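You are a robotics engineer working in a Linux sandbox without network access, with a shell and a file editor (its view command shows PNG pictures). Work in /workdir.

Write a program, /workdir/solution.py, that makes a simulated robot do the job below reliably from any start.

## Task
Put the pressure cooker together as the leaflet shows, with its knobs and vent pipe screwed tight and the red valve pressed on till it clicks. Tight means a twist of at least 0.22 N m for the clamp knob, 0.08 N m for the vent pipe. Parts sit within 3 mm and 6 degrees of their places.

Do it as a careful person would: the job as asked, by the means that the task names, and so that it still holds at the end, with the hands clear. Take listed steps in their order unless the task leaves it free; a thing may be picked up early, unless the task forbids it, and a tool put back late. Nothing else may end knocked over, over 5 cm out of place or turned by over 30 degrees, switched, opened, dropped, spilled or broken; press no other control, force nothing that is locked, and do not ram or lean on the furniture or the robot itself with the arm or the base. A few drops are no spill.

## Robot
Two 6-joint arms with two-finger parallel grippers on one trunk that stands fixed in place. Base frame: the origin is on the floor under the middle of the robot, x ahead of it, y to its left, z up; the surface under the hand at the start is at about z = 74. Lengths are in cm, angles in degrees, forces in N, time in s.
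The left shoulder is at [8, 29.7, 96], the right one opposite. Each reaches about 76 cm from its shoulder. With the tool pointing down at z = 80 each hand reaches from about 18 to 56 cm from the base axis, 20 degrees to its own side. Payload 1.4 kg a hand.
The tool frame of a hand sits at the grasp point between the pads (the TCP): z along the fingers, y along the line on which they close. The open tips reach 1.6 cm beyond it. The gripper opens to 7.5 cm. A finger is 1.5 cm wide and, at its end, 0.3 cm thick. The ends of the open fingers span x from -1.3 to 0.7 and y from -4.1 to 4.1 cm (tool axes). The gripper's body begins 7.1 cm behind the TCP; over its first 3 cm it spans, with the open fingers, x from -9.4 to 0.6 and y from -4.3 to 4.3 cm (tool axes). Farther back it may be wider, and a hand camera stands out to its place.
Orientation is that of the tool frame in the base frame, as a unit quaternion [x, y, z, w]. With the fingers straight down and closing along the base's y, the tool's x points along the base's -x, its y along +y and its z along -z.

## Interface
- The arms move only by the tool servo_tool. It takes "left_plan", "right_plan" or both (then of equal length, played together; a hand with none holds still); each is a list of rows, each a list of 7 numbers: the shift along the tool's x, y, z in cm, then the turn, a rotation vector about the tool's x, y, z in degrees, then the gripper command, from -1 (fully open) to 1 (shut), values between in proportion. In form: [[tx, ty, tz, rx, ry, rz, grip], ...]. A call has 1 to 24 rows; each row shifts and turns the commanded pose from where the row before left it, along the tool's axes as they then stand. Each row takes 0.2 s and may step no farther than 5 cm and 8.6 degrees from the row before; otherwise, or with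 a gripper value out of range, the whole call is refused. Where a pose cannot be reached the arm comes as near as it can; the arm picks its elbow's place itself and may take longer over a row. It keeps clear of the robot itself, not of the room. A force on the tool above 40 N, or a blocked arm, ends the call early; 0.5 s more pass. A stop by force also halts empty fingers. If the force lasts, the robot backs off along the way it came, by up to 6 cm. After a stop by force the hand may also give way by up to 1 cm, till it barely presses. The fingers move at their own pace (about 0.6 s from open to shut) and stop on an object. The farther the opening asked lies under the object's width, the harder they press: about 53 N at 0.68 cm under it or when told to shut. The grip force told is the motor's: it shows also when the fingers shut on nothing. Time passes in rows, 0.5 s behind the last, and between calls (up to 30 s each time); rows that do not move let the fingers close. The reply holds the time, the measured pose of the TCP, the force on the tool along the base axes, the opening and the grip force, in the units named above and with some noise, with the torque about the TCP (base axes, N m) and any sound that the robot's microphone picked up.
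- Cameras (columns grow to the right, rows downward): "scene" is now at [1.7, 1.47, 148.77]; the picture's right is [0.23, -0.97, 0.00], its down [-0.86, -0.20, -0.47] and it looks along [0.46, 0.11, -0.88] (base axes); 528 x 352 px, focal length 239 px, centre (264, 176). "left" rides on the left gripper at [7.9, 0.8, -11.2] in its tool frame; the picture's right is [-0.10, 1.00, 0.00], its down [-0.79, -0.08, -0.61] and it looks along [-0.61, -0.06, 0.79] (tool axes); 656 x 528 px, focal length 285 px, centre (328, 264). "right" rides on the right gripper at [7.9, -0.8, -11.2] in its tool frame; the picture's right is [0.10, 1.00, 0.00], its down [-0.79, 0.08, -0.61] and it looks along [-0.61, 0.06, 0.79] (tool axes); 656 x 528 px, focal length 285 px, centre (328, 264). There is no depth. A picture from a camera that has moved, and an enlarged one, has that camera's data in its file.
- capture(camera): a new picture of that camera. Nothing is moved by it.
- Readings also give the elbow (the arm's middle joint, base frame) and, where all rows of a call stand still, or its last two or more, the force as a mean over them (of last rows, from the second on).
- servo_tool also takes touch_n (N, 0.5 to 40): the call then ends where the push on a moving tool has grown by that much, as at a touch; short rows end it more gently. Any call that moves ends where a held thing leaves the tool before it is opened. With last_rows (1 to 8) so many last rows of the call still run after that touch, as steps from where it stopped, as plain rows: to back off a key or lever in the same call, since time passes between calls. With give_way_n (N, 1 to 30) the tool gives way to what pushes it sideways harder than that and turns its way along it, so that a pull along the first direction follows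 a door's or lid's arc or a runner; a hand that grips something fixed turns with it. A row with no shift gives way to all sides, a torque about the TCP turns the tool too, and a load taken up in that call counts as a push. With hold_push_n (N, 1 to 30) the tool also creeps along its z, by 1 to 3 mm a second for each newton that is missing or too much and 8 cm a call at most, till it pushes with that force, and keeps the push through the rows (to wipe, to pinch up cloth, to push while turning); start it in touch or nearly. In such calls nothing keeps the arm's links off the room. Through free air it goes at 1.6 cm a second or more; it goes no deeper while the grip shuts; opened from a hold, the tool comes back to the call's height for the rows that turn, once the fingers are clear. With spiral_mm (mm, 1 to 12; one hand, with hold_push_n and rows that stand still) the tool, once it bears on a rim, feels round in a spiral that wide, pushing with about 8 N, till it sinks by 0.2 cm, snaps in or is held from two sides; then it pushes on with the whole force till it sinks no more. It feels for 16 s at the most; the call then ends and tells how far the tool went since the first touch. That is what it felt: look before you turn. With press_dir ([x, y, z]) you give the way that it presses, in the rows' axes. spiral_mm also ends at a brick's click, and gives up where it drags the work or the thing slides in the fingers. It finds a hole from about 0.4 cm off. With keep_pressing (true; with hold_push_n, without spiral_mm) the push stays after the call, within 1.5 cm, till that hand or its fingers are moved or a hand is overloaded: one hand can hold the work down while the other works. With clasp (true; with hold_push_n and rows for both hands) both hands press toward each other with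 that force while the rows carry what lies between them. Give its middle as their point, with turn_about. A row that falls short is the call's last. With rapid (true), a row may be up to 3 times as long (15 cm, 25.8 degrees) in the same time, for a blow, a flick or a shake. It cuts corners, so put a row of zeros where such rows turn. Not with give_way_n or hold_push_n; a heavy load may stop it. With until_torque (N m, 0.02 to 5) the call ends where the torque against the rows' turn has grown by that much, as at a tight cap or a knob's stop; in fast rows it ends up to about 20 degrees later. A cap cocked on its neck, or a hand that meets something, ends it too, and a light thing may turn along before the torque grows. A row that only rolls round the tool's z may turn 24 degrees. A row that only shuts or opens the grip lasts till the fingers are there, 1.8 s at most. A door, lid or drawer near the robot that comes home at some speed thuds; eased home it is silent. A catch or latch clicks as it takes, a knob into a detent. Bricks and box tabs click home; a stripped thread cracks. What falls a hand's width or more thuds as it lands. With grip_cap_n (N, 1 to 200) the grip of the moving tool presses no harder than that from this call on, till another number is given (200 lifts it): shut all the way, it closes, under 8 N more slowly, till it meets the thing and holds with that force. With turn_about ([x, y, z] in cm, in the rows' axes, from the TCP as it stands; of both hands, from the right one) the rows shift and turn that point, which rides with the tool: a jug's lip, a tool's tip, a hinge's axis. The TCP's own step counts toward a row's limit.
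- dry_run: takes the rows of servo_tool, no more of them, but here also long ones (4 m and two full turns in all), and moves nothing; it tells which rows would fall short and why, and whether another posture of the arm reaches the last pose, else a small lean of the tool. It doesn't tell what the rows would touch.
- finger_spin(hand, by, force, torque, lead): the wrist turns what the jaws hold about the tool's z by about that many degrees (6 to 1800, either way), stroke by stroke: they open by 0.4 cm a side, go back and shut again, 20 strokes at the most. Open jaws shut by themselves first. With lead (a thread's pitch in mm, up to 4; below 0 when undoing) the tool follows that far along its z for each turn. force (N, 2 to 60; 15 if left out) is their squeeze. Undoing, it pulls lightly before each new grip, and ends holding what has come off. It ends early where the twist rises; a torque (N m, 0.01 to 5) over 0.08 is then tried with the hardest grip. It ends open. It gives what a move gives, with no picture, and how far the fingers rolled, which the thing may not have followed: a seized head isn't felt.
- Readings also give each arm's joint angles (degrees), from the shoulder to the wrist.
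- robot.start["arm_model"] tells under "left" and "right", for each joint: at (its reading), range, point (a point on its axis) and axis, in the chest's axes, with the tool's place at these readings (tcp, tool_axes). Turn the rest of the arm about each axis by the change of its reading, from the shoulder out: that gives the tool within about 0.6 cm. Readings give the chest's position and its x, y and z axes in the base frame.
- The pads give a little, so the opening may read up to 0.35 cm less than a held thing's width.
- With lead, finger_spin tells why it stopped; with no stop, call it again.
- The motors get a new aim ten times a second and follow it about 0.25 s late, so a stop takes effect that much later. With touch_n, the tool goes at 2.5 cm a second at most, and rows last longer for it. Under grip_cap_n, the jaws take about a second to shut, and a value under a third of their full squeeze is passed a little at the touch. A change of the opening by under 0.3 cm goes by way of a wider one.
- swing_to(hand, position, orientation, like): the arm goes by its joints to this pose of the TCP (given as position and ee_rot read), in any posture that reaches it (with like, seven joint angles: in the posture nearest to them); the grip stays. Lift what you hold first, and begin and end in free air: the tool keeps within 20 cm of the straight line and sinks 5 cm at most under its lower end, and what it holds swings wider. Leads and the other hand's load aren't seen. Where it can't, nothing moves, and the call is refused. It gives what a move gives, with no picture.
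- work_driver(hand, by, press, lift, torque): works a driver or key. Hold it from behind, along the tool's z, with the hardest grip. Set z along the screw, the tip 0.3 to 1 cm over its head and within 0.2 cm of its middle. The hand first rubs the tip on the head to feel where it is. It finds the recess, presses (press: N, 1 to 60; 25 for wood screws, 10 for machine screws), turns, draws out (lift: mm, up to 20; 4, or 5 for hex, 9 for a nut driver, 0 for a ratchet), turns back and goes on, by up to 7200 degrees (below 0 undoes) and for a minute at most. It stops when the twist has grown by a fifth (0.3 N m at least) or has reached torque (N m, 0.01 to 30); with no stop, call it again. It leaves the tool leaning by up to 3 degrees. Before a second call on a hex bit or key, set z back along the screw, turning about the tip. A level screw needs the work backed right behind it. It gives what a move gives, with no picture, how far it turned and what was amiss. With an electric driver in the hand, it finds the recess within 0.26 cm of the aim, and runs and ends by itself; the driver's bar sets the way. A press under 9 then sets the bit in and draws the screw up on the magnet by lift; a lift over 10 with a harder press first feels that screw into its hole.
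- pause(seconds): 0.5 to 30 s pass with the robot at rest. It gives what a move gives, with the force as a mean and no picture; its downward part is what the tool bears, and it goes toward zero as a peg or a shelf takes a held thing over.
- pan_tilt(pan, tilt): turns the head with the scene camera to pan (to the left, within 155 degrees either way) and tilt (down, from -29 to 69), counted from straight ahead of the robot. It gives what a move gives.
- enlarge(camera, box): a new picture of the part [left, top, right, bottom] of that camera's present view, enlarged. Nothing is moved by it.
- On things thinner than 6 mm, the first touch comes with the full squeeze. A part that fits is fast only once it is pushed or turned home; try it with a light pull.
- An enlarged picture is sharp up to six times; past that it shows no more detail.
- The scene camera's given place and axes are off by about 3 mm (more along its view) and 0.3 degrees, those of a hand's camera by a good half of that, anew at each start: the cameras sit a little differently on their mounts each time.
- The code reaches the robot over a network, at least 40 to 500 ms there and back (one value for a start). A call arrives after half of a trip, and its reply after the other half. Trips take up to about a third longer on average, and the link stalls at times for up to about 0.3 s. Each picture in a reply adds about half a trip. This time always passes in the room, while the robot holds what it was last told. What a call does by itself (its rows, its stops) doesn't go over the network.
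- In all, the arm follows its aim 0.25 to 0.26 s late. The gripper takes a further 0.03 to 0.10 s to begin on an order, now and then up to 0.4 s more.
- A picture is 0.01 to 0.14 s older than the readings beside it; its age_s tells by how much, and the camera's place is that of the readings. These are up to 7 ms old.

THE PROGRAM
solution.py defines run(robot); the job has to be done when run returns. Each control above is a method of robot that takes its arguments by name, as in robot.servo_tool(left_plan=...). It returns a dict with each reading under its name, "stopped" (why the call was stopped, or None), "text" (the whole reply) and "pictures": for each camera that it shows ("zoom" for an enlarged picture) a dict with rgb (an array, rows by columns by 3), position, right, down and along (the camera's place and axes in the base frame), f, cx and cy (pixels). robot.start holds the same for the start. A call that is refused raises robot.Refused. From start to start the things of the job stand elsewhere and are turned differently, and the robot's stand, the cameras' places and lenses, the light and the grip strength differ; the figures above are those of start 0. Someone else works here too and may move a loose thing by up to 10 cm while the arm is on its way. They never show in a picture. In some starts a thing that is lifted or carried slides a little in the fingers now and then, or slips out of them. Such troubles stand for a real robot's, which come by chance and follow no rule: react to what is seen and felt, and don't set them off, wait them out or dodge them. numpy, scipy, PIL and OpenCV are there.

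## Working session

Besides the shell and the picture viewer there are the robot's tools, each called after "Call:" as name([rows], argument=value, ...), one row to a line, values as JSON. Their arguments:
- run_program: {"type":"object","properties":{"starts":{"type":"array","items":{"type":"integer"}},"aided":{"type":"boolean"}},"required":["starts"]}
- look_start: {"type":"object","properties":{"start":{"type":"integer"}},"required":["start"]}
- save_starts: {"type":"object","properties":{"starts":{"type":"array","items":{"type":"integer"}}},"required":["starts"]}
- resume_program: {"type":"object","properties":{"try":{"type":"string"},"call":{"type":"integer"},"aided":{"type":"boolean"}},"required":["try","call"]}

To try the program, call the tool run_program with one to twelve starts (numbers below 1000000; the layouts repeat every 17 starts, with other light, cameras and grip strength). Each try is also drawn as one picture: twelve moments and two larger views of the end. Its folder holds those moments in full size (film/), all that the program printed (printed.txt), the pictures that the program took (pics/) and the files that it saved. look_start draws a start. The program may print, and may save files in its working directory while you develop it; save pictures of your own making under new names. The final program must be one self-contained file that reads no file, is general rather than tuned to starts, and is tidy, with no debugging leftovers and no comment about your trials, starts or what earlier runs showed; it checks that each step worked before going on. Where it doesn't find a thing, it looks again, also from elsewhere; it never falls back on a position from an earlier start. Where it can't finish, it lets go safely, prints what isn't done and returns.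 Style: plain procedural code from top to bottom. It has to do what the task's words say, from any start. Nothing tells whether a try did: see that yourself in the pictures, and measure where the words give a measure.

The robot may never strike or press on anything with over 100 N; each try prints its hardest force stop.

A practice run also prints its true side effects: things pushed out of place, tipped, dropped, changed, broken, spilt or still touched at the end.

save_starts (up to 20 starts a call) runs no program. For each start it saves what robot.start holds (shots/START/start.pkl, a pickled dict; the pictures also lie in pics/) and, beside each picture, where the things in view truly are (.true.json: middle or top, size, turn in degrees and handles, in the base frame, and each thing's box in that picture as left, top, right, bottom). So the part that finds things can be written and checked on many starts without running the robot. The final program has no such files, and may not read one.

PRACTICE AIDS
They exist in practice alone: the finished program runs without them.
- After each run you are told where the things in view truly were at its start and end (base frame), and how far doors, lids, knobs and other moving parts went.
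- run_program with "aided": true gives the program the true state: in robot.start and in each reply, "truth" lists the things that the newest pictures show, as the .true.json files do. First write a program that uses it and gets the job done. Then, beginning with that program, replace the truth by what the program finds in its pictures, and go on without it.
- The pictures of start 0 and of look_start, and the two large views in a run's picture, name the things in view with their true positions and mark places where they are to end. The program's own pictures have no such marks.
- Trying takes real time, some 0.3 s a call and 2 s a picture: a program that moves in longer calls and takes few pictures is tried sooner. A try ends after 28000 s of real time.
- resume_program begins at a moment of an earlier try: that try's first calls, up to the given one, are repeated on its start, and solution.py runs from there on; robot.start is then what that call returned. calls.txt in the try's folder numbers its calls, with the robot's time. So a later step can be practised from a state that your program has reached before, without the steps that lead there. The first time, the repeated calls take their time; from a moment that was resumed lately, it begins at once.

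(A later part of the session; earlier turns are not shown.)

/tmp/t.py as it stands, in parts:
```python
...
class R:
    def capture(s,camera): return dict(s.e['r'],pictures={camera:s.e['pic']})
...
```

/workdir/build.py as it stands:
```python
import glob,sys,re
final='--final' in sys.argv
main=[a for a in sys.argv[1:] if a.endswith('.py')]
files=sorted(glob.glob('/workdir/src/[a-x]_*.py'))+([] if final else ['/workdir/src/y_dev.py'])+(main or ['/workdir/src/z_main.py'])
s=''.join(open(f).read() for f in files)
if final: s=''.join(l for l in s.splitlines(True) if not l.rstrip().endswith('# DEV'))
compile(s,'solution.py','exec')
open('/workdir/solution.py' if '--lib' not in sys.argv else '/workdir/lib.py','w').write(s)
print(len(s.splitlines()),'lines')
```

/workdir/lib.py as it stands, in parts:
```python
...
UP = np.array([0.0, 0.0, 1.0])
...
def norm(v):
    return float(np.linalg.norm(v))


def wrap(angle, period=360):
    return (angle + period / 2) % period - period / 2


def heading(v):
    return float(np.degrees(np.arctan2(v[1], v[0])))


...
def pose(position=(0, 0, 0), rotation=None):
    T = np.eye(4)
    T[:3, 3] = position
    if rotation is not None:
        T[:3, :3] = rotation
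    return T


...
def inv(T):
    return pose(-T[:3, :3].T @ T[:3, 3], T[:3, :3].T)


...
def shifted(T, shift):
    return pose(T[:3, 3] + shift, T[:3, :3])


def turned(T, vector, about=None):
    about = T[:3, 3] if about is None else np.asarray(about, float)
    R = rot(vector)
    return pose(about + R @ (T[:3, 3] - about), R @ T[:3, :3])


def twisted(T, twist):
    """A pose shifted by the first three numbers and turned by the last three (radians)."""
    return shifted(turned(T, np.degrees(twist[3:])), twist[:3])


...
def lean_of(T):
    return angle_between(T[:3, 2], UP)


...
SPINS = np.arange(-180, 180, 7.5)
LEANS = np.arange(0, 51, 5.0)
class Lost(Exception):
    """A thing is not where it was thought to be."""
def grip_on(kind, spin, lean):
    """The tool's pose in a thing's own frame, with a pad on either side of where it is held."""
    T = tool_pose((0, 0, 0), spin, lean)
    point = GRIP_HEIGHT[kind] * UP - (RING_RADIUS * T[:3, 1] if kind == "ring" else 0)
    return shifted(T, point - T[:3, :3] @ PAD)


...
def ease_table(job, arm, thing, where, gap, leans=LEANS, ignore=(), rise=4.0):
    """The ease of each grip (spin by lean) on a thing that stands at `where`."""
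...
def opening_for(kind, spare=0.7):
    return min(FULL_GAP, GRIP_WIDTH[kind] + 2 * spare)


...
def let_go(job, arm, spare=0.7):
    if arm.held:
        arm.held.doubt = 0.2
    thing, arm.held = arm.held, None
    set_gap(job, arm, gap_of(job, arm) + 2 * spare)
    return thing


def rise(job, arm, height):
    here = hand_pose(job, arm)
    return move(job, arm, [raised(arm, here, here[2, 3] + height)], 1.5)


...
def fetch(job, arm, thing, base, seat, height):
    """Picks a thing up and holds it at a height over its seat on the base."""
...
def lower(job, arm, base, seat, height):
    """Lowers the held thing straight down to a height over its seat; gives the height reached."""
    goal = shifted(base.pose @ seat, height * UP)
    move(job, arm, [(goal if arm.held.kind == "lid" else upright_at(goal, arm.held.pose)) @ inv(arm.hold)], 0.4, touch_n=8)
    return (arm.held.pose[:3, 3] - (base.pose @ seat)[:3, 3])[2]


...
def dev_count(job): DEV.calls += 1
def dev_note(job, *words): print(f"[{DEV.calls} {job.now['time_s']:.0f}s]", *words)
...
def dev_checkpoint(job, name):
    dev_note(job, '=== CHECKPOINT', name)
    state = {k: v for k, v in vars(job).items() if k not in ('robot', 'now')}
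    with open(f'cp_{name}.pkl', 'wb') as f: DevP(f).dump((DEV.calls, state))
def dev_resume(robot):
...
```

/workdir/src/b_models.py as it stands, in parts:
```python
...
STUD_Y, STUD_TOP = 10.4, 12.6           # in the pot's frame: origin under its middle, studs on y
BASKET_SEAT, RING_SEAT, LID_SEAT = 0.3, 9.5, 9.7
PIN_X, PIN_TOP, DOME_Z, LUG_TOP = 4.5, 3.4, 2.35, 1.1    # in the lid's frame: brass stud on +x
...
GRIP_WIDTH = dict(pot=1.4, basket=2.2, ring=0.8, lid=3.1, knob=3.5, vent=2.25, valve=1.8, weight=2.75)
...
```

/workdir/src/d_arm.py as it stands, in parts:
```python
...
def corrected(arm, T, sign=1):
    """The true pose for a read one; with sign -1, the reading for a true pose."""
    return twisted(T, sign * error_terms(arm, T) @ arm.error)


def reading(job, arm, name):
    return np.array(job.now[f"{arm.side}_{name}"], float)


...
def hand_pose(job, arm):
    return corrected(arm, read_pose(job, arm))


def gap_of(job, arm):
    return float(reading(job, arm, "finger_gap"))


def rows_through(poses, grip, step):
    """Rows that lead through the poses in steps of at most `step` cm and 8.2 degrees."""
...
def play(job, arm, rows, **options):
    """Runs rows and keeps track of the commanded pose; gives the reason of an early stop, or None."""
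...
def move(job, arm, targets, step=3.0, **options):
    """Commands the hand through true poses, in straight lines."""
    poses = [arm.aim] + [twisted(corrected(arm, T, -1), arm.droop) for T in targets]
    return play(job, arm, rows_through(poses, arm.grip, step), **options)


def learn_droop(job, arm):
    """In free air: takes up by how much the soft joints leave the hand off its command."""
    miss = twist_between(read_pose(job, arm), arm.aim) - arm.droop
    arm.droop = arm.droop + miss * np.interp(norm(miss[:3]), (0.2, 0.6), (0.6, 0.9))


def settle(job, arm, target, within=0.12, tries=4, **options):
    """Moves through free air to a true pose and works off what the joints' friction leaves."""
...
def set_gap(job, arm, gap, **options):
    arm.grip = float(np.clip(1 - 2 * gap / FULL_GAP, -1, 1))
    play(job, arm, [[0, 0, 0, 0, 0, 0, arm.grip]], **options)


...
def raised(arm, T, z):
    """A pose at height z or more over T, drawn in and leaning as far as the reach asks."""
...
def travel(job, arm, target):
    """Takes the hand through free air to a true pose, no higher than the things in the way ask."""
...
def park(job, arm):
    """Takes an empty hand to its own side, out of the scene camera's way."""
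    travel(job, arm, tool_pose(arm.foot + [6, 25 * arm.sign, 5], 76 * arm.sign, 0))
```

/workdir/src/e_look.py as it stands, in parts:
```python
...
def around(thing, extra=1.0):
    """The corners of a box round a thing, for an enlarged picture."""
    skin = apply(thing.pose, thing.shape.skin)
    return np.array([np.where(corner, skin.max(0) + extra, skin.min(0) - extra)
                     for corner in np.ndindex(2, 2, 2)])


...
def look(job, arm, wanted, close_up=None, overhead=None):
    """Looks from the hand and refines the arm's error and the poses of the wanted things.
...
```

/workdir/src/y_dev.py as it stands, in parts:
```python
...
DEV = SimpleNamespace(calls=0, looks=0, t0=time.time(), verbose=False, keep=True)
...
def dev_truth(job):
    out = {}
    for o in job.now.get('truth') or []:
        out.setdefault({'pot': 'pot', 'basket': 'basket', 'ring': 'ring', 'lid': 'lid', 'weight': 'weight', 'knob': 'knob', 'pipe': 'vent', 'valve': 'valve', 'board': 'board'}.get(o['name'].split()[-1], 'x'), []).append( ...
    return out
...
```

View /workdir/runs/014_start2/film.png

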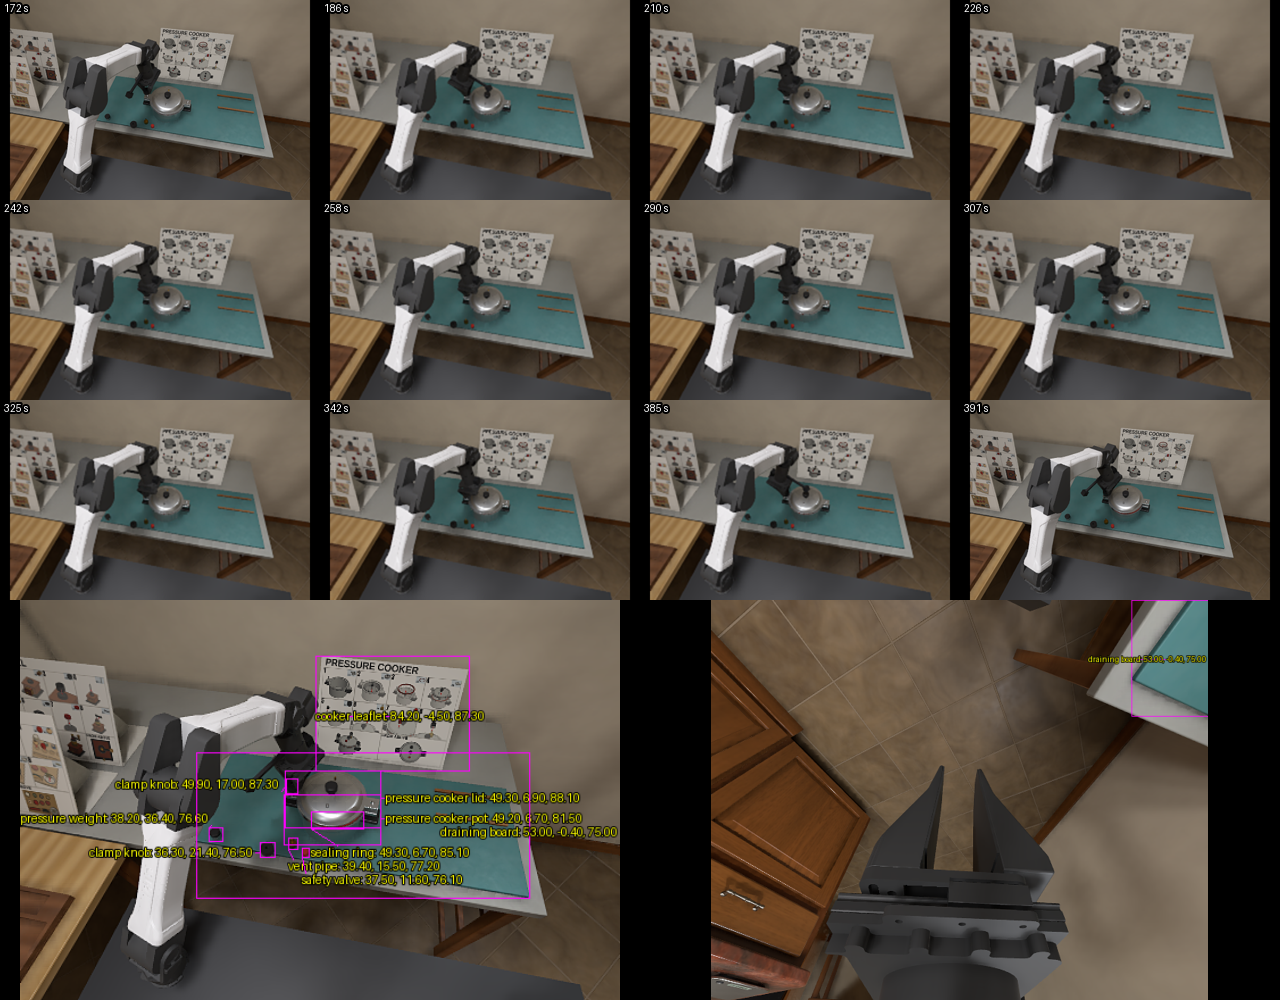

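```bash
cd /workdir && cat > src/g_screw.py <<'E'


# ---------------------------------------------------------------- screwing

PITCH = 0.125


def best_stroke(job, arm, thing):
    """The longest clockwise stroke that the arm has room for: its worth, lean, first and last spin."""
    table = ease_table(job, arm, thing, pose(thing.pose[:3, 3]), opening_for(thing.kind, 0.5), rise=2.0)
    strokes = [(-99, 0, 0, 0)]
    for j, lean in enumerate(LEANS):
        free = np.flatnonzero(table[:, j] > 0.02)
        for run in np.split(free, np.flatnonzero(np.diff(free) > 1) + 1):
            if len(run) > 3:
                middle, half = SPINS[run].mean(), min(np.ptp(SPINS[run]), 180) / 2
                strokes.append((2 * half - 2 * lean, lean, middle + half, middle - half))
    return max(strokes)


def turn(job, arm, about, angle, shift=(0, 0, 0), pace=8.0, **options):
    """Turns the hand about an upright axis, by `pace` degrees a row, shifting it on the way."""
    start = hand_pose(job, arm)
    parts = np.linspace(0, 1, int(abs(angle) / pace) + 2)[1:]
    return move(job, arm, [shifted(turned(start, t * angle * UP, about), t * np.array(shift))
                           for t in parts], **options)


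def height_over(thing, base, seat):
    return (thing.pose[:3, 3] - (base.pose @ seat)[:3, 3])[2]


def spin_of(T):
    return wrap(heading(T[:3, 1]) - 90)


def take_hold(job, arm, thing, spin, lean):
    """Swings the open fingers round a part on its stud to a spin, looks, and shuts them on it."""
    grip, pot = grip_on(thing.kind, spin, lean), job.things["pot"]
    was = spin_of(hand_pose(job, arm))
    spins = np.linspace(was, spin, int(abs(spin - was) / 8) + 2)
    move(job, arm, [pose(thing.pose[:3, 3]) @ grip_on(thing.kind, s, lean) for s in spins])
    thing.doubt, pot.doubt = 0.1, 0.25
    if not look(job, arm, [thing, pot], around(thing, 1.5)):
        raise Lost(thing)
    learn_droop(job, arm)
    settle(job, arm, pose(thing.pose[:3, 3]) @ grip, within=0.2)
    set_gap(job, arm, 0)
    return abs(gap_of(job, arm) - GRIP_WIDTH[thing.kind] + 0.1) < 0.4


def come_over(job, arm, thing, spin, lean):
    """Brings the open fingers down round a part on its stud."""
    grip, pot = grip_on(thing.kind, spin, lean), job.things["pot"]
    set_gap(job, arm, opening_for(thing.kind, 0.5))
    travel(job, arm, raised(arm, pose(thing.pose[:3, 3]) @ grip, thing.pose[2, 3] + 6.5))
    for height in (3, 0):
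        thing.doubt, pot.doubt = 0.15, 0.3
        if not look(job, arm, [thing, pot], around(thing, 1.5)):
            raise Lost(thing)
        settle(job, arm, pose(thing.pose[:3, 3] + height * UP) @ grip, 0.15, touch_n=10)
E
cat > exp/s2.py <<'E'


def run(robot):
    job = dev_resume(robot)
    L, R = job.arms["left"], job.arms["right"]
    T = job.things; pot = T["pot"]; knob = L.held
    def rep(t, seat):
        dev_note(job, 'rel seat', (inv(pot.pose @ seat) @ t.pose)[:3, 3], 'lean', round(lean_of(t.pose), 1),
          [(o['name'][-4:], o['centre'], o['yaw'], o['tilt']) for o in job.now['truth'] if o['centre'][2] > 80 and o['name'][-4:] in ('knob', ' pot', ' lid')])
    turn(job, L, knob.pose[:3, 3], -180, -0.1 * UP)
    let_go(job, L, 0.5); knob.on = pot
    turn(job, L, knob.pose[:3, 3], 90)
    rise(job, L, 5)
    seat = pose([0, -STUD_Y, LID_SEAT + LUG_TOP])
    k = T["knob1"]
    fetch(job, L, k, pot, seat, 2.4)
    print('lower', lower(job, L, pot, seat, 0.0))
    let_go(job, L, 0.5); k.on = pot
    rise(job, L, 5)
    print(best_stroke(job, L, k), best_stroke(job, R, k))
    park(job, L)
    _, lean, a, b = best_stroke(job, R, k)
    come_over(job, R, k, (a + b) / 2, lean)
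    home = None
    for n in range(16):
        ok = take_hold(job, R, k, a, lean); rep(k, seat)
        if home is None: home = k.pose[:3, 3].copy()
        dev_checkpoint(job, f"b{n}")
        s = turn(job, R, k.pose[:3, 3], b - a, (home - k.pose[:3, 3]) * [1, 1, 0] - 0.1 * UP, until_torque=0.25)
        dev_note(job, ok, s, reading(job, R, "wrist_force"), reading(job, R, "wrist_torque"))
        k.pose[:2, 3] = home[:2]
        if s: break
        set_gap(job, R, opening_for("knob", 0.5))
    look(job, R, [k, pot], around(k, 1.5)); rep(k, seat)
    dev_checkpoint(job, "tight")
E
python3 build.py exp/s2.py; echo /workdir/runs/014_start2/cp_s9.pkl > resume.txt
```

```text
1265 lines
```

Call:
resume_program(try="014_start2", call=244, aided=true)

```text
start 2: the program ran to its end; ended at 597 s after 156 calls; force stops 0; side effects: cooker knob is still touched; picture: runs/015_start2/film.png
truly, at the start (base frame, cm): pressure cooker pot middle [55.0, 1.6, 81.5], turned -90.0 degrees; steamer basket middle [44.0, -20.4, 79.1], turned -90.0 degrees; sealing ring middle [60.5, -32.4, 76.4], turned -90.0 degrees; pressure cooker lid middle [59.5, 30.1, 77.9], turned -90.0 degrees; pressure weight middle [38.3, 36.4, 76.6], turned -122.0 degrees; clamp knob middle [40.0, 43.3, 76.5], turned 18.0 degrees; clamp knob middle [36.3, 21.4, 76.5], turned 50.0 degrees; vent pipe middle [39.4, 15.5, 77.2], turned -22.0 degrees; safety valve middle [37.5, 11.6, 76.1], turned 140.0 degrees; draining board middle [53.0, -0.4, 75.0], turned -90.0 degrees
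truly, at the end (base frame, cm): pressure cooker pot middle [49.3, 6.3, 81.5], turned -94.0 degrees; sealing ring middle [49.4, 6.3, 85.1], turned -70.0 degrees; pressure cooker lid middle [49.4, 6.3, 87.7], turned -94.0 degrees; pressure weight middle [38.3, 36.4, 76.6], turned -122.0 degrees; clamp knob middle [50.0, 16.6, 87.4], turned -105.0 degrees; clamp knob middle [48.7, -4.1, 87.3], turned -24.0 degrees; vent pipe middle [39.4, 15.5, 77.2], turned -21.0 degrees; safety valve middle [37.5, 11.6, 76.1], turned 140.0 degrees; draining board middle [53.0, -0.4, 75.0], turned -90.0 degrees; cooker leaflet middle [84.2, -4.5, 87.3], turned -90.0 degrees; serving tray middle [2.1, 82.1, 75.0], turned 0.0 degrees
d:0.70/340 knob:0.83/281(0.36) board:0.87/139
[375 553s] rel seat [-0.08  0.22 -0.01] lean 0.3 [(' pot', [49.4, 6.2, 81.5], -93.0, 0), (' lid', [49.4, 6.3, 87.6], -93.0, 0), ('knob', [49.9, 16.6, 87.4], -104.0, 0), ('knob', [48.9, -4.2, 87.5], 126.0, 0)]
[375 553s] === CHECKPOINT b12
[376 557s] True None [-0.9 -2.4  0.1] [-0.17  0.23  0.09]
[380 562s] look OK 2 hand [-0.01  0.    0.03] [-0.04 -0.21 -0.01] pot:0.79/333 ring:0.53/4 lid:0.71/360 weight:0.13/4 knob:0.84/276(0.37) board:0.86/144
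[382 566s] rel seat [-0.1   0.23 -0.09] lean 0.2 [(' pot', [49.4, 6.2, 81.5], -93.0, 0), (' lid', [49.4, 6.3, 87.6], -93.0, 0), ('knob', [49.9, 16.6, 87.4], -104.0, 0), ('knob', [48.8, -4.2, 87.4], -11.0, 0)]
[382 566s] === CHECKPOINT b13
[383 570s] True None [-3.6 -6.4 -0.3] [ 0.59 -0.31  0.04]
[387 576s] look OK 2 hand [ 0.01 -0.01 -0.01] [-0.07 -0.17 -0.06] pot:0.79/330 ring:0.52/3 lid:0.71/347 knob:0.83/278(0.34) board:0.87/141
[390 580s] rel seat [-0.1   0.22 -0.13] lean 0.4 [(' pot', [49.4, 6.2, 81.5], -93.0, 0), (' lid', [49.4, 6.3, 87.6], -93.0, 0), ('knob', [49.9, 16.6, 87.4], -104.0, 0), ('knob', [48.9, -4.2, 87.4], -153.0, 0)]
[390 580s] === CHECKPOINT b14
[391 584s] True None [ 0.1 -2.6 -2. ] [ 0.04  0.05 -0.02]
[395 589s] look OK 2 hand [-0.03  0.01  0.03] [-0.07 -0.21  0.02] pot:0.79/332 ring:0.54/4 lid:0.71/348 knob:0.84/257(0.43) board:0.86/143
[397 593s] rel seat [-0.08  0.2  -0.17] lean 0.5 [(' pot', [49.4, 6.2, 81.5], -93.0, 0), (' lid', [49.4, 6.3, 87.6], -93.0, 0), ('knob', [49.9, 16.6, 87.4], -104.0, 0), ('knob', [48.9, -4.2, 87.3], 68.0, 0)]
[397 593s] === CHECKPOINT b15
[398 597s] call 18 [48.23 -4.09 88.39] F [1.  1.8 3. ] T [-0.08  0.17 -0.12] gap 3.46 stopped in row 13 (right hand): the torque grew by the amount asked; the commanded pose is now the measured one ['stopped in row 13 (right hand): the torque grew by the amount asked; the commanded pose is now the measured one']
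[398 597s] True stopped in row 13 (right hand): the torque grew by the amount asked; the commanded pose is now the measured one [1.  1.8 3. ] [-0.08  0.17 -0.12]
[400 597s] look OK 3 hand [ 0.   -0.09  0.04] [-0.06  0.33 -0.15] pot:0.79/315(0.12) ring:0.50/12(0.12) lid:0.75/474(0.11) knob:0.85/63(0.13) knob:0.60/215(0.27) board:0.80/86
[400 597s] rel seat [-0.1   0.27 -0.08] lean 1.8 [(' pot', [49.3, 6.3, 81.5], -94.0, 0), (' lid', [49.4, 6.3, 87.7], -94.0, 0), ('knob', [50.0, 16.6, 87.4], -105.0, 0), ('knob', [48.7, -4.1, 87.3], -24.0, 0)]
[400 597s] === CHECKPOINT tight
```

```bash
cd /workdir && grep -v "look OK" $(ls -d runs/*/ | tail -1)printed.txt | cut -c1-250
```

```text
[248 345s] plan knob 0.62 yaw -15 lean 30 to yaw -39
[249 347s] travel [35.84 21.52 82.73] via 85 lack 0.0
[261 358s]   TRUTH knob [49.5, 17.1, 87.4] yaw -103.0 tilt 0 | mine [49.46 17.11 87.2 ] -208.6 0.2
[261 358s]   TRUTH knob [36.3, 21.4, 76.5] yaw 50.0 tilt 0 | mine [36.38 21.5  76.38] -90.0 0.1
[263 360s] picked knob gap 3.46
[264 360s] hold [-0.27  0.33  2.49] lean 29.275962044868635
[264 360s] travel [48.61 -3.48 91.9 ] via 94 lack 0.0
[268 364s] line_up knob 2.4 miss [ 0.15 -0.15  0.94] [ 1.43  0.38 -0.  ]
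[273 367s] line_up knob 2.4 miss [ 0.07  0.07 -0.28] [0.44 0.09 0.  ]
[274 370s] call 6 [48.69 -3.36 90.02] F [ 1.8 -1.7  0.6] T [ 0.04  0.03 -0.01] gap 3.46 stopped in row 4 (left hand): the force on the tool changed by as much as was asked; the commanded pose now lies on the row's line, as far along as the tool got [
lower 1.5882200665836166
(np.float64(40.0), np.float64(40.0), np.float64(22.5), np.float64(-97.5)) (np.float64(92.5), np.float64(25.0), np.float64(105.0), np.float64(-37.5))
[276 372s] travel [ 12.    54.99 100.99] via 0 lack 0.0
[279 382s] travel [48.35 -3.98 94.1 ] via 0 lack 0.0
[291 398s] rel seat [-0.07  0.15  0.62] lean 0.4 [(' pot', [49.2, 6.7, 81.5], -92.0, 0), (' lid', [49.2, 6.8, 87.6], -92.0, 0), ('knob', [49.5, 17.1, 87.4], -103.0, 0), ('knob', [48.9, -3.7, 88.0], 27.0, 0)]
[291 398s] === CHECKPOINT b0
[292 403s] True None [-0.5  0.9  0.1] [-0.6   0.2   0.06]
[298 411s] rel seat [-0.06  0.16  0.57] lean 0.4 [(' pot', [49.2, 6.6, 81.5], -92.0, 0), (' lid', [49.3, 6.7, 87.6], -92.0, 0), ('knob', [49.5, 17.0, 87.4], -103.0, 0), ('knob', [48.9, -3.8, 88.0], -114.0, 0)]
[298 411s] === CHECKPOINT b1
[299 415s] True None [-1.1 -1.2  0. ] [-0.36  0.41  0.11]
[305 425s] rel seat [-0.07  0.17  0.51] lean 0.5 [(' pot', [49.2, 6.5, 81.5], -92.0, 0), (' lid', [49.3, 6.5, 87.6], -92.0, 0), ('knob', [49.7, 16.8, 87.4], -104.0, 0), ('knob', [48.8, -3.9, 87.9], 104.0, 0)]
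[305 425s] === CHECKPOINT b2
[306 429s] True None [-0.4  0.   1.1] [-0.38  0.31  0.02]
[312 438s] rel seat [-0.06  0.2   0.44] lean 0.4 [(' pot', [49.2, 6.4, 81.5], -92.0, 0), (' lid', [49.3, 6.5, 87.6], -92.0, 0), ('knob', [49.7, 16.8, 87.4], -104.0, 0), ('knob', [48.8, -3.9, 87.9], -38.0, 0)]
[312 438s] === CHECKPOINT b3
[313 442s] True None [-1.8 -1.5  0.8] [-0.27 -0.14  0.08]
[319 450s] rel seat [-0.05  0.19  0.4 ] lean 0.4 [(' pot', [49.2, 6.4, 81.5], -93.0, 0), (' lid', [49.3, 6.5, 87.6], -93.0, 0), ('knob', [49.7, 16.8, 87.4], -104.0, 0), ('knob', [48.8, -4.0, 87.8], -180.0, 0)]
[319 450s] === CHECKPOINT b4
[320 455s] True None [-2.1 -2.8 -0.4] [-0.21 -0.04  0.04]
[326 463s] rel seat [-0.07  0.2   0.33] lean 0.3 [(' pot', [49.3, 6.4, 81.5], -93.0, 0), (' lid', [49.3, 6.5, 87.6], -93.0, 0), ('knob', [49.7, 16.8, 87.4], -104.0, 0), ('knob', [48.8, -4.0, 87.8], 39.0, 0)]
[326 463s] === CHECKPOINT b5
[327 467s] True None [-2.6 -1.5 -0.2] [-0.16  0.23  0.03]
[333 476s] rel seat [-0.09  0.2   0.28] lean 0.3 [(' pot', [49.3, 6.4, 81.5], -92.0, 0), (' lid', [49.3, 6.5, 87.6], -92.0, 0), ('knob', [49.7, 16.8, 87.4], -104.0, 0), ('knob', [48.8, -4.0, 87.7], -103.0, 0)]
[333 476s] === CHECKPOINT b6
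[334 480s] True None [2.9 0.5 3.3] [-0.05  0.2   0.03]
[340 489s] rel seat [-0.08  0.2   0.23] lean 0.3 [(' pot', [49.3, 6.4, 81.5], -92.0, 0), (' lid', [49.3, 6.5, 87.6], -92.0, 0), ('knob', [49.7, 16.8, 87.4], -104.0, 0), ('knob', [48.9, -4.0, 87.7], 115.0, 0)]
[340 489s] === CHECKPOINT b7
[341 493s] True None [-0.8 -0.5  0. ] [-0.53  0.32  0.04]
[347 501s] rel seat [-0.08  0.2   0.2 ] lean 0.2 [(' pot', [49.3, 6.4, 81.5], -92.0, 0), (' lid', [49.4, 6.5, 87.6], -92.0, 0), ('knob', [49.8, 16.8, 87.4], -104.0, 0), ('knob', [48.9, -4.0, 87.7], -25.0, 0)]
[347 501s] === CHECKPOINT b8
[348 506s] True None [-1.  -1.9 -1. ] [-0.08  0.05  0.03]
[354 514s] rel seat [-0.07  0.21  0.13] lean 0.4 [(' pot', [49.3, 6.3, 81.5], -93.0, 0), (' lid', [49.4, 6.4, 87.6], -93.0, 0), ('knob', [49.8, 16.7, 87.4], -104.0, 0), ('knob', [48.9, -4.1, 87.6], -168.0, 0)]
[354 514s] === CHECKPOINT b9
[355 518s] True None [-2.6 -3.2  0.2] [0.04 0.06 0.08]
[361 527s] rel seat [-0.08  0.24  0.07] lean 0.4 [(' pot', [49.3, 6.3, 81.5], -93.0, 0), (' lid', [49.4, 6.4, 87.6], -93.0, 0), ('knob', [49.8, 16.7, 87.4], -104.0, 0), ('knob', [48.9, -4.1, 87.5], 50.0, 0)]
[361 527s] === CHECKPOINT b10
[362 532s] True None [-1.9 -2.1 -0.8] [-0.06 -0.05  0.1 ]
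[368 540s] rel seat [-0.08  0.22  0.04] lean 0.3 [(' pot', [49.4, 6.3, 81.5], -92.0, 0), (' lid', [49.4, 6.4, 87.7], -92.0, 0), ('knob', [49.8, 16.7, 87.4], -103.0, 0), ('knob', [49.0, -4.1, 87.5], -92.0, 0)]
[368 540s] === CHECKPOINT b11
[369 545s] True None [-1.  -2.6 -0.3] [-0.16  0.01  0.05]
[375 553s] rel seat [-0.08  0.22 -0.01] lean 0.3 [(' pot', [49.4, 6.2, 81.5], -93.0, 0), (' lid', [49.4, 6.3, 87.6], -93.0, 0), ('knob', [49.9, 16.6, 87.4], -104.0, 0), ('knob', [48.9, -4.2, 87.5], 126.0, 0)]
[375 553s] === CHECKPOINT b12
[376 557s] True None [-0.9 -2.4  0.1] [-0.17  0.23  0.09]
[382 566s] rel seat [-0.1   0.23 -0.09] lean 0.2 [(' pot', [49.4, 6.2, 81.5], -93.0, 0), (' lid', [49.4, 6.3, 87.6], -93.0, 0), ('knob', [49.9, 16.6, 87.4], -104.0, 0), ('knob', [48.8, -4.2, 87.4], -11.0, 0)]
[382 566s] === CHECKPOINT b13
[383 570s] True None [-3.6 -6.4 -0.3] [ 0.59 -0.31  0.04]
[390 580s] rel seat [-0.1   0.22 -0.13] lean 0.4 [(' pot', [49.4, 6.2, 81.5], -93.0, 0), (' lid', [49.4, 6.3, 87.6], -93.0, 0), ('knob', [49.9, 16.6, 87.4], -104.0, 0), ('knob', [48.9, -4.2, 87.4], -153.0, 0)]
[390 580s] === CHECKPOINT b14
[391 584s] True None [ 0.1 -2.6 -2. ] [ 0.04  0.05 -0.02]
[397 593s] rel seat [-0.08  0.2  -0.17] lean 0.5 [(' pot', [49.4, 6.2, 81.5], -93.0, 0), (' lid', [49.4, 6.3, 87.6], -93.0, 0), ('knob', [49.9, 16.6, 87.4], -104.0, 0), ('knob', [48.9, -4.2, 87.3], 68.0, 0)]
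[397 593s] === CHECKPOINT b15
[398 597s] call 18 [48.23 -4.09 88.39] F [1.  1.8 3. ] T [-0.08  0.17 -0.12] gap 3.46 stopped in row 13 (right hand): the torque grew by the amount asked; the commanded pose is now the measured one ['stopped in row 13 (right hand): the torque grew by
[398 597s] True stopped in row 13 (right hand): the torque grew by the amount asked; the commanded pose is now the measured one [1.  1.8 3. ] [-0.08  0.17 -0.12]
[400 597s] rel seat [-0.1   0.27 -0.08] lean 1.8 [(' pot', [49.3, 6.3, 81.5], -94.0, 0), (' lid', [49.4, 6.3, 87.7], -94.0, 0), ('knob', [50.0, 16.6, 87.4], -105.0, 0), ('knob', [48.7, -4.1, 87.3], -24.0, 0)]
[400 597s] === CHECKPOINT tight
```

```bash
cd /workdir
cat > exp/s3.py <<'E'


def run(robot):
    job = dev_resume(robot)
    L, R = job.arms["left"], job.arms["right"]
    T = job.things; pot = T["pot"]; k = T["knob1"]
    def rep(words):
        job.now = {**job.now, **robot.capture(camera="right")}; dev_count(job)
        dev_note(job, words, 'hand', round(spin_of(hand_pose(job, R)), 1), 'aim', round(spin_of(R.aim), 1), 'F', reading(job, R, "wrist_force"), 'T', reading(job, R, "wrist_torque"),
          [(o['name'][-4:], o['centre'], o['yaw']) for o in job.now['truth'] if o['centre'][2] > 80 and o['centre'][1] < 10 and o['name'][-4:] in ('knob', ' pot')])
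    c = k.pose[:3, 3].copy()
    H = hand_pose(job, R)
    rep(0)
    for a in list(range(-20, -61, -20)) + list(range(-66, -145, -4)):
        rows = rows_through([R.aim, twisted(corrected(R, turned(H, a * UP, c), -1), R.droop)], 1, 3)
        play(job, R, rows + [[0, 0, 0, 0, 0, 0, 1]] * 4)
        rep(a)
E
python3 build.py exp/s3.py; echo /workdir/runs/015_start2/cp_b15.pkl > resume.txt
```

```text
1247 lines
```

Call:
resume_program(try="015_start2", call=397, aided=true)

```text
start 2: the program ran to its end; ended at 635 s after 47 calls; force stops 0; side effects: cooker knob is still touched; picture: runs/016_start2/film.png
truly, at the start (base frame, cm): pressure cooker pot middle [55.0, 1.6, 81.5], turned -90.0 degrees; steamer basket middle [44.0, -20.4, 79.1], turned -90.0 degrees; sealing ring middle [60.5, -32.4, 76.4], turned -90.0 degrees; pressure cooker lid middle [59.5, 30.1, 77.9], turned -90.0 degrees; pressure weight middle [38.3, 36.4, 76.6], turned -122.0 degrees; clamp knob middle [40.0, 43.3, 76.5], turned 18.0 degrees; clamp knob middle [36.3, 21.4, 76.5], turned 50.0 degrees; vent pipe middle [39.4, 15.5, 77.2], turned -22.0 degrees; safety valve middle [37.5, 11.6, 76.1], turned 140.0 degrees; draining board middle [53.0, -0.4, 75.0], turned -90.0 degrees
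truly, at the end (base frame, cm): pressure cooker pot middle [52.8, 5.8, 81.5], turned -121.0 degrees; sealing ring middle [52.9, 5.8, 85.1], turned -97.0 degrees; pressure cooker lid middle [52.9, 5.8, 87.7], turned -121.0 degrees; pressure weight middle [38.3, 36.4, 76.6], turned -122.0 degrees; clamp knob middle [58.2, 14.7, 87.4], turned -132.0 degrees; clamp knob middle [47.5, -3.1, 87.3], turned -70.0 degrees; vent pipe middle [39.4, 15.5, 77.2], turned -22.0 degrees; safety valve middle [37.5, 11.6, 76.1], turned 140.0 degrees; draining board middle [53.0, -0.4, 75.0], turned -90.0 degrees; cooker leaflet middle [84.2, -4.5, 87.3], turned -90.0 degrees; serving tray middle [2.1, 82.1, 75.0], turned 0.0 degrees
.  1.9] T [-0.13  0.02  0.05] [(' pot', [49.4, 6.2, 81.5], -93.0), ('knob', [48.9, -4.2, 87.3], -9.0)]
[414 608s] -82 hand 24.7 aim 24.4 F [0.7 1.  0.3] T [-0.21 -0.02  0.11] [(' pot', [49.4, 6.2, 81.5], -93.0), ('knob', [48.9, -4.2, 87.3], -13.0)]
[416 610s] -86 hand 20.8 aim 20.4 F [0.8 2.4 1. ] T [-0.22  0.01  0.18] [(' pot', [49.4, 6.2, 81.5], -93.0), ('knob', [48.9, -4.2, 87.3], -17.0)]
[418 612s] -90 hand 17.1 aim 16.4 F [-1.  -0.6 -0.2] T [-0.2  -0.15  0.16] [(' pot', [49.4, 6.2, 81.5], -93.0), ('knob', [48.8, -4.2, 87.3], -20.0)]
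[420 614s] -94 hand 13.4 aim 12.4 F [ 0.2 -0.5  0.4] T [-0.24 -0.04  0.21] [(' pot', [49.4, 6.2, 81.5], -93.0), ('knob', [48.8, -4.2, 87.3], -24.0)]
[422 615s] -98 hand 9.8 aim 8.4 F [-2.  -1.7 -0.3] T [-0.27  0.    0.22] [(' pot', [49.4, 6.2, 81.5], -94.0), ('knob', [48.7, -4.2, 87.3], -28.0)]
[424 617s] -102 hand 5.8 aim 4.4 F [-1.5 -1.4  0.5] T [0.01 0.01 0.35] [(' pot', [49.3, 6.3, 81.5], -95.0), ('knob', [48.5, -4.1, 87.3], -32.0)]
[426 619s] -106 hand 2.3 aim 0.4 F [0.1 0.1 0.9] T [ 0.02 -0.02  0.39] [(' pot', [49.3, 6.4, 81.5], -96.0), ('knob', [48.3, -4.0, 87.3], -35.0)]
[428 620s] -110 hand -1.4 aim -3.5 F [-2.5 -0.4  0.6] T [-0.18  0.02  0.42] [(' pot', [49.3, 6.4, 81.5], -96.0), ('knob', [48.2, -3.9, 87.3], -39.0)]
[430 622s] -114 hand -5.3 aim -7.5 F [-3.5 -0.1  0.7] T [-0.27 -0.03  0.39] [(' pot', [49.7, 6.4, 81.5], -99.0), ('knob', [48.0, -3.8, 87.3], -43.0)]
[432 624s] -118 hand -9.0 aim -11.5 F [-3.3  2.2  0.1] T [-0.53  0.09  0.35] [(' pot', [49.8, 6.5, 81.5], -101.0), ('knob', [47.8, -3.7, 87.3], -46.0)]
[434 626s] -122 hand -13.8 aim -15.5 F [-3.8  0.4 -0.4] T [-0.17  0.02  0.3 ] [(' pot', [50.5, 6.4, 81.5], -105.0), ('knob', [47.8, -3.6, 87.3], -51.0)]
[436 628s] -126 hand -17.0 aim -19.5 F [-3.5  0.7  1.2] T [-0.13  0.02  0.41] [(' pot', [50.8, 6.5, 81.5], -108.0), ('knob', [47.7, -3.4, 87.3], -54.0)]
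[438 629s] -130 hand -21.9 aim -23.5 F [-4.2  0.2  0.3] T [-0.07  0.02  0.34] [(' pot', [51.6, 6.2, 81.5], -112.0), ('knob', [47.7, -3.4, 87.3], -59.0)]
[440 631s] -134 hand -25.5 aim -27.5 F [-3.1  1.5  0.6] T [-0.2   0.26  0.28] [(' pot', [52.0, 6.1, 81.5], -115.0), ('knob', [47.6, -3.3, 87.3], -63.0)]
[442 633s] -138 hand -29.2 aim -31.5 F [-4.4 -0.2  0.7] T [ 0.12 -0.09  0.46] [(' pot', [52.3, 6.0, 81.5], -117.0), ('knob', [47.5, -3.3, 87.3], -66.0)]
[444 634s] -142 hand -33.6 aim -35.5 F [-4.7 -0.6  0.4] T [ 0.14 -0.18  0.38] [(' pot', [52.8, 5.8, 81.5], -121.0), ('knob', [47.5, -3.1, 87.3], -70.0)]
```

```bash
cd /workdir && grep -v "look OK" $(ls -d runs/*/ | tail -1)printed.txt | cut -c1-250
```

```text
[398 593s] 0 hand 105.2 aim 106.3 F [-2.3 -0.1 -0.3] T [-0.05  0.14  0.05] [(' pot', [49.4, 6.2, 81.5], -93.0), ('knob', [48.9, -4.2, 87.3], 68.0)]
[400 596s] -20 hand 85.9 aim 86.5 F [2.4 0.6 2.2] T [-0.03  0.05  0.03] [(' pot', [49.4, 6.2, 81.5], -93.0), ('knob', [48.9, -4.2, 87.3], 49.0)]
[402 598s] -40 hand 66.2 aim 66.4 F [-2.7 -0.7 -0.6] T [-0.03 -0.34  0.03] [(' pot', [49.4, 6.2, 81.5], -93.0), ('knob', [48.9, -4.2, 87.3], 29.0)]
[404 600s] -60 hand 46.6 aim 46.4 F [ 0.3 -0.1  0.5] T [-0.21 -0.14  0.1 ] [(' pot', [49.4, 6.2, 81.5], -93.0), ('knob', [48.9, -4.2, 87.3], 10.0)]
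[406 602s] -66 hand 40.3 aim 40.4 F [-0.3  0.  -0.3] T [ 0.03 -0.1   0.07] [(' pot', [49.4, 6.2, 81.5], -93.0), ('knob', [48.9, -4.2, 87.3], 3.0)]
[408 603s] -70 hand 36.4 aim 36.4 F [1.1 0.5 1.3] T [-0.18 -0.03  0.04] [(' pot', [49.4, 6.2, 81.5], -93.0), ('knob', [48.9, -4.2, 87.3], -1.0)]
[410 605s] -74 hand 32.7 aim 32.4 F [-0.8 -0.3  0.5] T [-0.08 -0.11  0.13] [(' pot', [49.4, 6.2, 81.5], -93.0), ('knob', [48.9, -4.2, 87.3], -5.0)]
[412 607s] -78 hand 28.4 aim 28.4 F [1.5 2.  1.9] T [-0.13  0.02  0.05] [(' pot', [49.4, 6.2, 81.5], -93.0), ('knob', [48.9, -4.2, 87.3], -9.0)]
[414 608s] -82 hand 24.7 aim 24.4 F [0.7 1.  0.3] T [-0.21 -0.02  0.11] [(' pot', [49.4, 6.2, 81.5], -93.0), ('knob', [48.9, -4.2, 87.3], -13.0)]
[416 610s] -86 hand 20.8 aim 20.4 F [0.8 2.4 1. ] T [-0.22  0.01  0.18] [(' pot', [49.4, 6.2, 81.5], -93.0), ('knob', [48.9, -4.2, 87.3], -17.0)]
[418 612s] -90 hand 17.1 aim 16.4 F [-1.  -0.6 -0.2] T [-0.2  -0.15  0.16] [(' pot', [49.4, 6.2, 81.5], -93.0), ('knob', [48.8, -4.2, 87.3], -20.0)]
[420 614s] -94 hand 13.4 aim 12.4 F [ 0.2 -0.5  0.4] T [-0.24 -0.04  0.21] [(' pot', [49.4, 6.2, 81.5], -93.0), ('knob', [48.8, -4.2, 87.3], -24.0)]
[422 615s] -98 hand 9.8 aim 8.4 F [-2.  -1.7 -0.3] T [-0.27  0.    0.22] [(' pot', [49.4, 6.2, 81.5], -94.0), ('knob', [48.7, -4.2, 87.3], -28.0)]
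[424 617s] -102 hand 5.8 aim 4.4 F [-1.5 -1.4  0.5] T [0.01 0.01 0.35] [(' pot', [49.3, 6.3, 81.5], -95.0), ('knob', [48.5, -4.1, 87.3], -32.0)]
[426 619s] -106 hand 2.3 aim 0.4 F [0.1 0.1 0.9] T [ 0.02 -0.02  0.39] [(' pot', [49.3, 6.4, 81.5], -96.0), ('knob', [48.3, -4.0, 87.3], -35.0)]
[428 620s] -110 hand -1.4 aim -3.5 F [-2.5 -0.4  0.6] T [-0.18  0.02  0.42] [(' pot', [49.3, 6.4, 81.5], -96.0), ('knob', [48.2, -3.9, 87.3], -39.0)]
[430 622s] -114 hand -5.3 aim -7.5 F [-3.5 -0.1  0.7] T [-0.27 -0.03  0.39] [(' pot', [49.7, 6.4, 81.5], -99.0), ('knob', [48.0, -3.8, 87.3], -43.0)]
[432 624s] -118 hand -9.0 aim -11.5 F [-3.3  2.2  0.1] T [-0.53  0.09  0.35] [(' pot', [49.8, 6.5, 81.5], -101.0), ('knob', [47.8, -3.7, 87.3], -46.0)]
[434 626s] -122 hand -13.8 aim -15.5 F [-3.8  0.4 -0.4] T [-0.17  0.02  0.3 ] [(' pot', [50.5, 6.4, 81.5], -105.0), ('knob', [47.8, -3.6, 87.3], -51.0)]
[436 628s] -126 hand -17.0 aim -19.5 F [-3.5  0.7  1.2] T [-0.13  0.02  0.41] [(' pot', [50.8, 6.5, 81.5], -108.0), ('knob', [47.7, -3.4, 87.3], -54.0)]
[438 629s] -130 hand -21.9 aim -23.5 F [-4.2  0.2  0.3] T [-0.07  0.02  0.34] [(' pot', [51.6, 6.2, 81.5], -112.0), ('knob', [47.7, -3.4, 87.3], -59.0)]
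[440 631s] -134 hand -25.5 aim -27.5 F [-3.1  1.5  0.6] T [-0.2   0.26  0.28] [(' pot', [52.0, 6.1, 81.5], -115.0), ('knob', [47.6, -3.3, 87.3], -63.0)]
[442 633s] -138 hand -29.2 aim -31.5 F [-4.4 -0.2  0.7] T [ 0.12 -0.09  0.46] [(' pot', [52.3, 6.0, 81.5], -117.0), ('knob', [47.5, -3.3, 87.3], -66.0)]
[444 634s] -142 hand -33.6 aim -35.5 F [-4.7 -0.6  0.4] T [ 0.14 -0.18  0.38] [(' pot', [52.8, 5.8, 81.5], -121.0), ('knob', [47.5, -3.1, 87.3], -70.0)]
```

```bash
cd /workdir
cat >> src/g_screw.py <<'E'


def twist_on(job, arm):
    """The torque against a clockwise turn, as a mean while the hand stands still."""
    play(job, arm, [[0, 0, 0, 0, 0, 0, arm.grip]] * 5)
    return reading(job, arm, "wrist_torque")[2]


def screw(job, thing, seat, turns, stop_at=None, tight_at=None):
    pot = job.things["pot"]
    worth, lean, first, last, side = max((*best_stroke(job, arm, thing), arm.side) for arm in job.arms.values())
    arm = job.arms[side]
    dev_note(job, "screw", thing.kind, side, lean, first, last)  # DEV
    for other in job.arms.values():
        if other is not arm:
            park(job, other)
    come_over(job, arm, thing, (first + last) / 2, lean)
    home, done = thing.pose[:3, 3].copy(), 0.0
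    while done < 360 * turns:
        take_hold(job, arm, thing, first, lean)
        dev_screw(job, thing, seat, done)  # DEV
        start = hand_pose(job, arm)
        axis, back = thing.pose[:3, 3], (home - thing.pose[:3, 3]) * [1, 1, 0]
        dev_checkpoint(job, f"{thing.kind}_{DEV.calls}")  # DEV
        stop = turn(job, arm, axis, last - first, back - 0.1 * UP, until_torque=stop_at)
        dev_note(job, "stroke", stop, reading(job, arm, "wrist_force"), reading(job, arm, "wrist_torque"))  # DEV
        thing.pose = shifted(thing.pose, back * (not stop))
        done += spin_of(start) - spin_of(hand_pose(job, arm))
        if stop:
            return arm
        set_gap(job, arm, opening_for(thing.kind, 0.5))
    return arm


def creep(job, arm, thing, most, step=4):
    start, axis = hand_pose(job, arm), thing.pose[:3, 3]
    for angle in range(step, most + 1, step):
        move(job, arm, [turned(start, -angle * UP, axis)])
        yield twist_on(job, arm)
E
cat >> src/y_dev.py <<'E'
def dev_screw(job, t, seat, done):
    pot = job.things['pot']; tr = dev_truth(job)
    o = min(tr.get(t.kind, [None]), key=lambda o: o and norm(t.pose[:3, 3] - o['centre'])); p = tr.get('pot', [None])[0]
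    dev_note(job, f'done {done:.0f} rel seat', (inv(pot.pose @ seat) @ t.pose)[:3, 3], 'lean', round(lean_of(t.pose), 1), *([o['foot_top_z'], 'tilt', o['tilt'], 'rel yaw', wrap(o['yaw'] - p['yaw']), 'pot', p['centre'], p['yaw']] if o and p else []))
E
cat > exp/s4.py <<'E'


def run(robot):
    job = dev_resume(robot)
    L, R = job.arms["left"], job.arms["right"]
    T = job.things; pot = T["pot"]; lid = T["lid"]
    def rep(arm, t, seat, tz):
        job.now = {**job.now, **robot.capture(camera=arm.side)}; dev_count(job)
        dev_screw(job, t, seat, 1000 * tz)
    sB, sA = pose([0, -STUD_Y, LID_SEAT + LUG_TOP]), pose([0, STUD_Y, LID_SEAT + LUG_TOP])
    for tz in creep(job, R, T["knob1"], 24):
        rep(R, T["knob1"], sB, tz)
        if tz > 0.33: break
    set_gap(job, R, 4.5); rise(job, R, 5)
    arm = screw(job, T["knob0"], sA, 3, 0.25)
    for tz in creep(job, arm, T["knob0"], 28):
        rep(arm, T["knob0"], sA, tz)
        if tz > 0.33: break
    set_gap(job, arm, 4.5); rise(job, arm, 5)
    print(job.now.get('truth'))
    dev_checkpoint(job, "knobs")
    v = T["vent"]
    sV = pose([PIN_X, 0, LID_SEAT + DOME_Z])
    fetch(job, L, v, pot, sV, 1.7)
    dev_checkpoint(job, "ventover")
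    print('lower', lower(job, L, pot, sV, 0.0))
    look(job, L, [v, pot], around(v, 1.5)); dev_screw(job, v, sV, 0)
    let_go(job, L, 0.5); v.on = pot
    rise(job, L, 4)
    arm = screw(job, v, sV, 7, 0.12)
    dev_checkpoint(job, "ventstop")
E
python3 build.py exp/s4.py; echo /workdir/runs/015_start2/cp_tight.pkl > resume.txt
```

```text
1304 lines
```

Call:
resume_program(try="015_start2", call=400, aided=true)

```text
start 2: the program crashed; ended at 737 s after 114 calls; force stops 0; side effects: cooker vent is still touched; cooker lid is still touched; picture: runs/017_start2/film.png
truly, at the start (base frame, cm): pressure cooker pot middle [55.0, 1.6, 81.5], turned -90.0 degrees; steamer basket middle [44.0, -20.4, 79.1], turned -90.0 degrees; sealing ring middle [60.5, -32.4, 76.4], turned -90.0 degrees; pressure cooker lid middle [59.5, 30.1, 77.9], turned -90.0 degrees; pressure weight middle [38.3, 36.4, 76.6], turned -122.0 degrees; clamp knob middle [40.0, 43.3, 76.5], turned 18.0 degrees; clamp knob middle [36.3, 21.4, 76.5], turned 50.0 degrees; vent pipe middle [39.4, 15.5, 77.2], turned -22.0 degrees; safety valve middle [37.5, 11.6, 76.1], turned 140.0 degrees; draining board middle [53.0, -0.4, 75.0], turned -90.0 degrees
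truly, at the end (base frame, cm): pressure cooker pot middle [54.2, 0.1, 81.5], turned -2.0 degrees; pressure cooker lid middle [54.1, 0.2, 87.6], turned -1.0 degrees; clamp knob middle [43.8, 0.4, 87.3], turned 67.0 degrees; clamp knob middle [64.6, -0.1, 87.3], turned 56.0 degrees; vent pipe middle [54.2, 4.6, 89.6], turned -60.0 degrees; safety valve middle [39.0, 9.0, 76.1], turned 146.0 degrees; draining board middle [53.0, -0.4, 75.0], turned -90.0 degrees; cooker leaflet middle [84.2, -4.5, 87.3], turned -90.0 degrees
0 knob:0.80/54 knob:0.63/143 vent:0.84/192 board:0.82/149
[479 697s] line_up vent 1.7 miss [ 0.18 -0.02 -0.12] [ 0.25 -0.19 -0.  ]
[483 700s] look OK 2 hand [-0.02 -0.07 -0.03] [ 0.05  0.1  -0.04] pot:0.80/191 ring:0.16/47 lid:0.70/891 knob:0.82/56 knob:0.62/143 vent:0.84/196 board:0.81/147
[483 700s] line_up vent 1.7 miss [ 0.08 -0.1  -0.21] [0.03 0.09 0.  ]
[489 704s] look OK 2 hand [-0.07 -0.1  -0.04] [ 0.08  0.1  -0.12] pot:0.80/192 ring:0.15/47 lid:0.70/891 knob:0.81/56 knob:0.63/141 vent:0.85/198(0.13) board:0.82/146
[489 704s] line_up vent 1.7 miss [ 0.01 -0.03 -0.21] [-0.04  0.11  0.  ]
[489 704s] === CHECKPOINT ventover
lower 0.4125593799824543
[492 708s] look OK 2 hand [-0.03 -0.01  0.1 ] [ 0.08 -0.26  0.  ] pot:0.45/2 lid:0.61/516 knob:0.83/70 knob:0.73/83 vent:0.83/194 board:0.79/67
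[492 708s] done 0 rel seat [0.25 0.02 0.48] lean 1.1 [87.9, 91.9] tilt 1 rel yaw 70.0 pot [49.9, 6.8, 81.5] -101.0
[494 711s] screw vent left 40.0 37.5 -90.0
[494 711s] travel [ 12.   -55.01 100.99] via 0 lack 0.0
[496 714s] travel [53.95  6.18 94.31] via 0 lack 0.0
[499 715s] look OK 2 hand [-0.24  0.08 -0.14] [-0.04 -0.18 -0.04] pot:0.63/8(0.31) lid:0.66/582(0.31) knob:0.40/19(0.41) knob:0.75/94(0.22) vent:0.83/191(0.51) board:0.81/144
[503 718s] look OK 2 hand [-0.07  0.02  0.08] [-0.06 -0.19 -0.08] pot:0.47/5 lid:0.65/546 knob:0.51/52 knob:0.74/95 vent:0.82/182 board:0.81/103
[507 724s] look OK 2 hand [-0.08  0.17  0.06] [-0.28 -0.1  -0.24] lid:0.63/451(0.18) knob:0.80/94(0.23) knob:0.21/82(0.14) vent:0.80/230(0.14) board:0.69/59
[509 727s] done 0 rel seat [0.05 0.16 0.31] lean 0.6 [87.6, 91.6] tilt 0 rel yaw 68.0 pot [49.9, 6.8, 81.5] -101.0
[509 727s] === CHECKPOINT vent_509
[510 731s] stroke None [-2.4  1.1  0. ] [0.01 0.03 0.01]
[514 736s] look FAIL 8 hand [-0.08  0.02 -0.03] [-0.22 -0.16  0.17] lid:0.08/393(0.45) knob:0.00/104(0.98) knob:0.08/108 vent:0.40/231(0.67) board:0.46/62
Traceback (most recent call last):
  File "solution.py", line 1303, in run
    arm = screw(job, v, sV, 7, 0.12)
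  File "solution.py", line 1115, in screw
    take_hold(job, arm, thing, first, lean)
    ~~~~~~~~~^^^^^^^^^^^^^^^^^^^^^^^^^^^^^^
  File "solution.py", line 1079, in take_hold
    raise Lost(thing)
<run_path>.Lost: <<run_path>.Thing object at 0x7fa3ca3d28b0>
```

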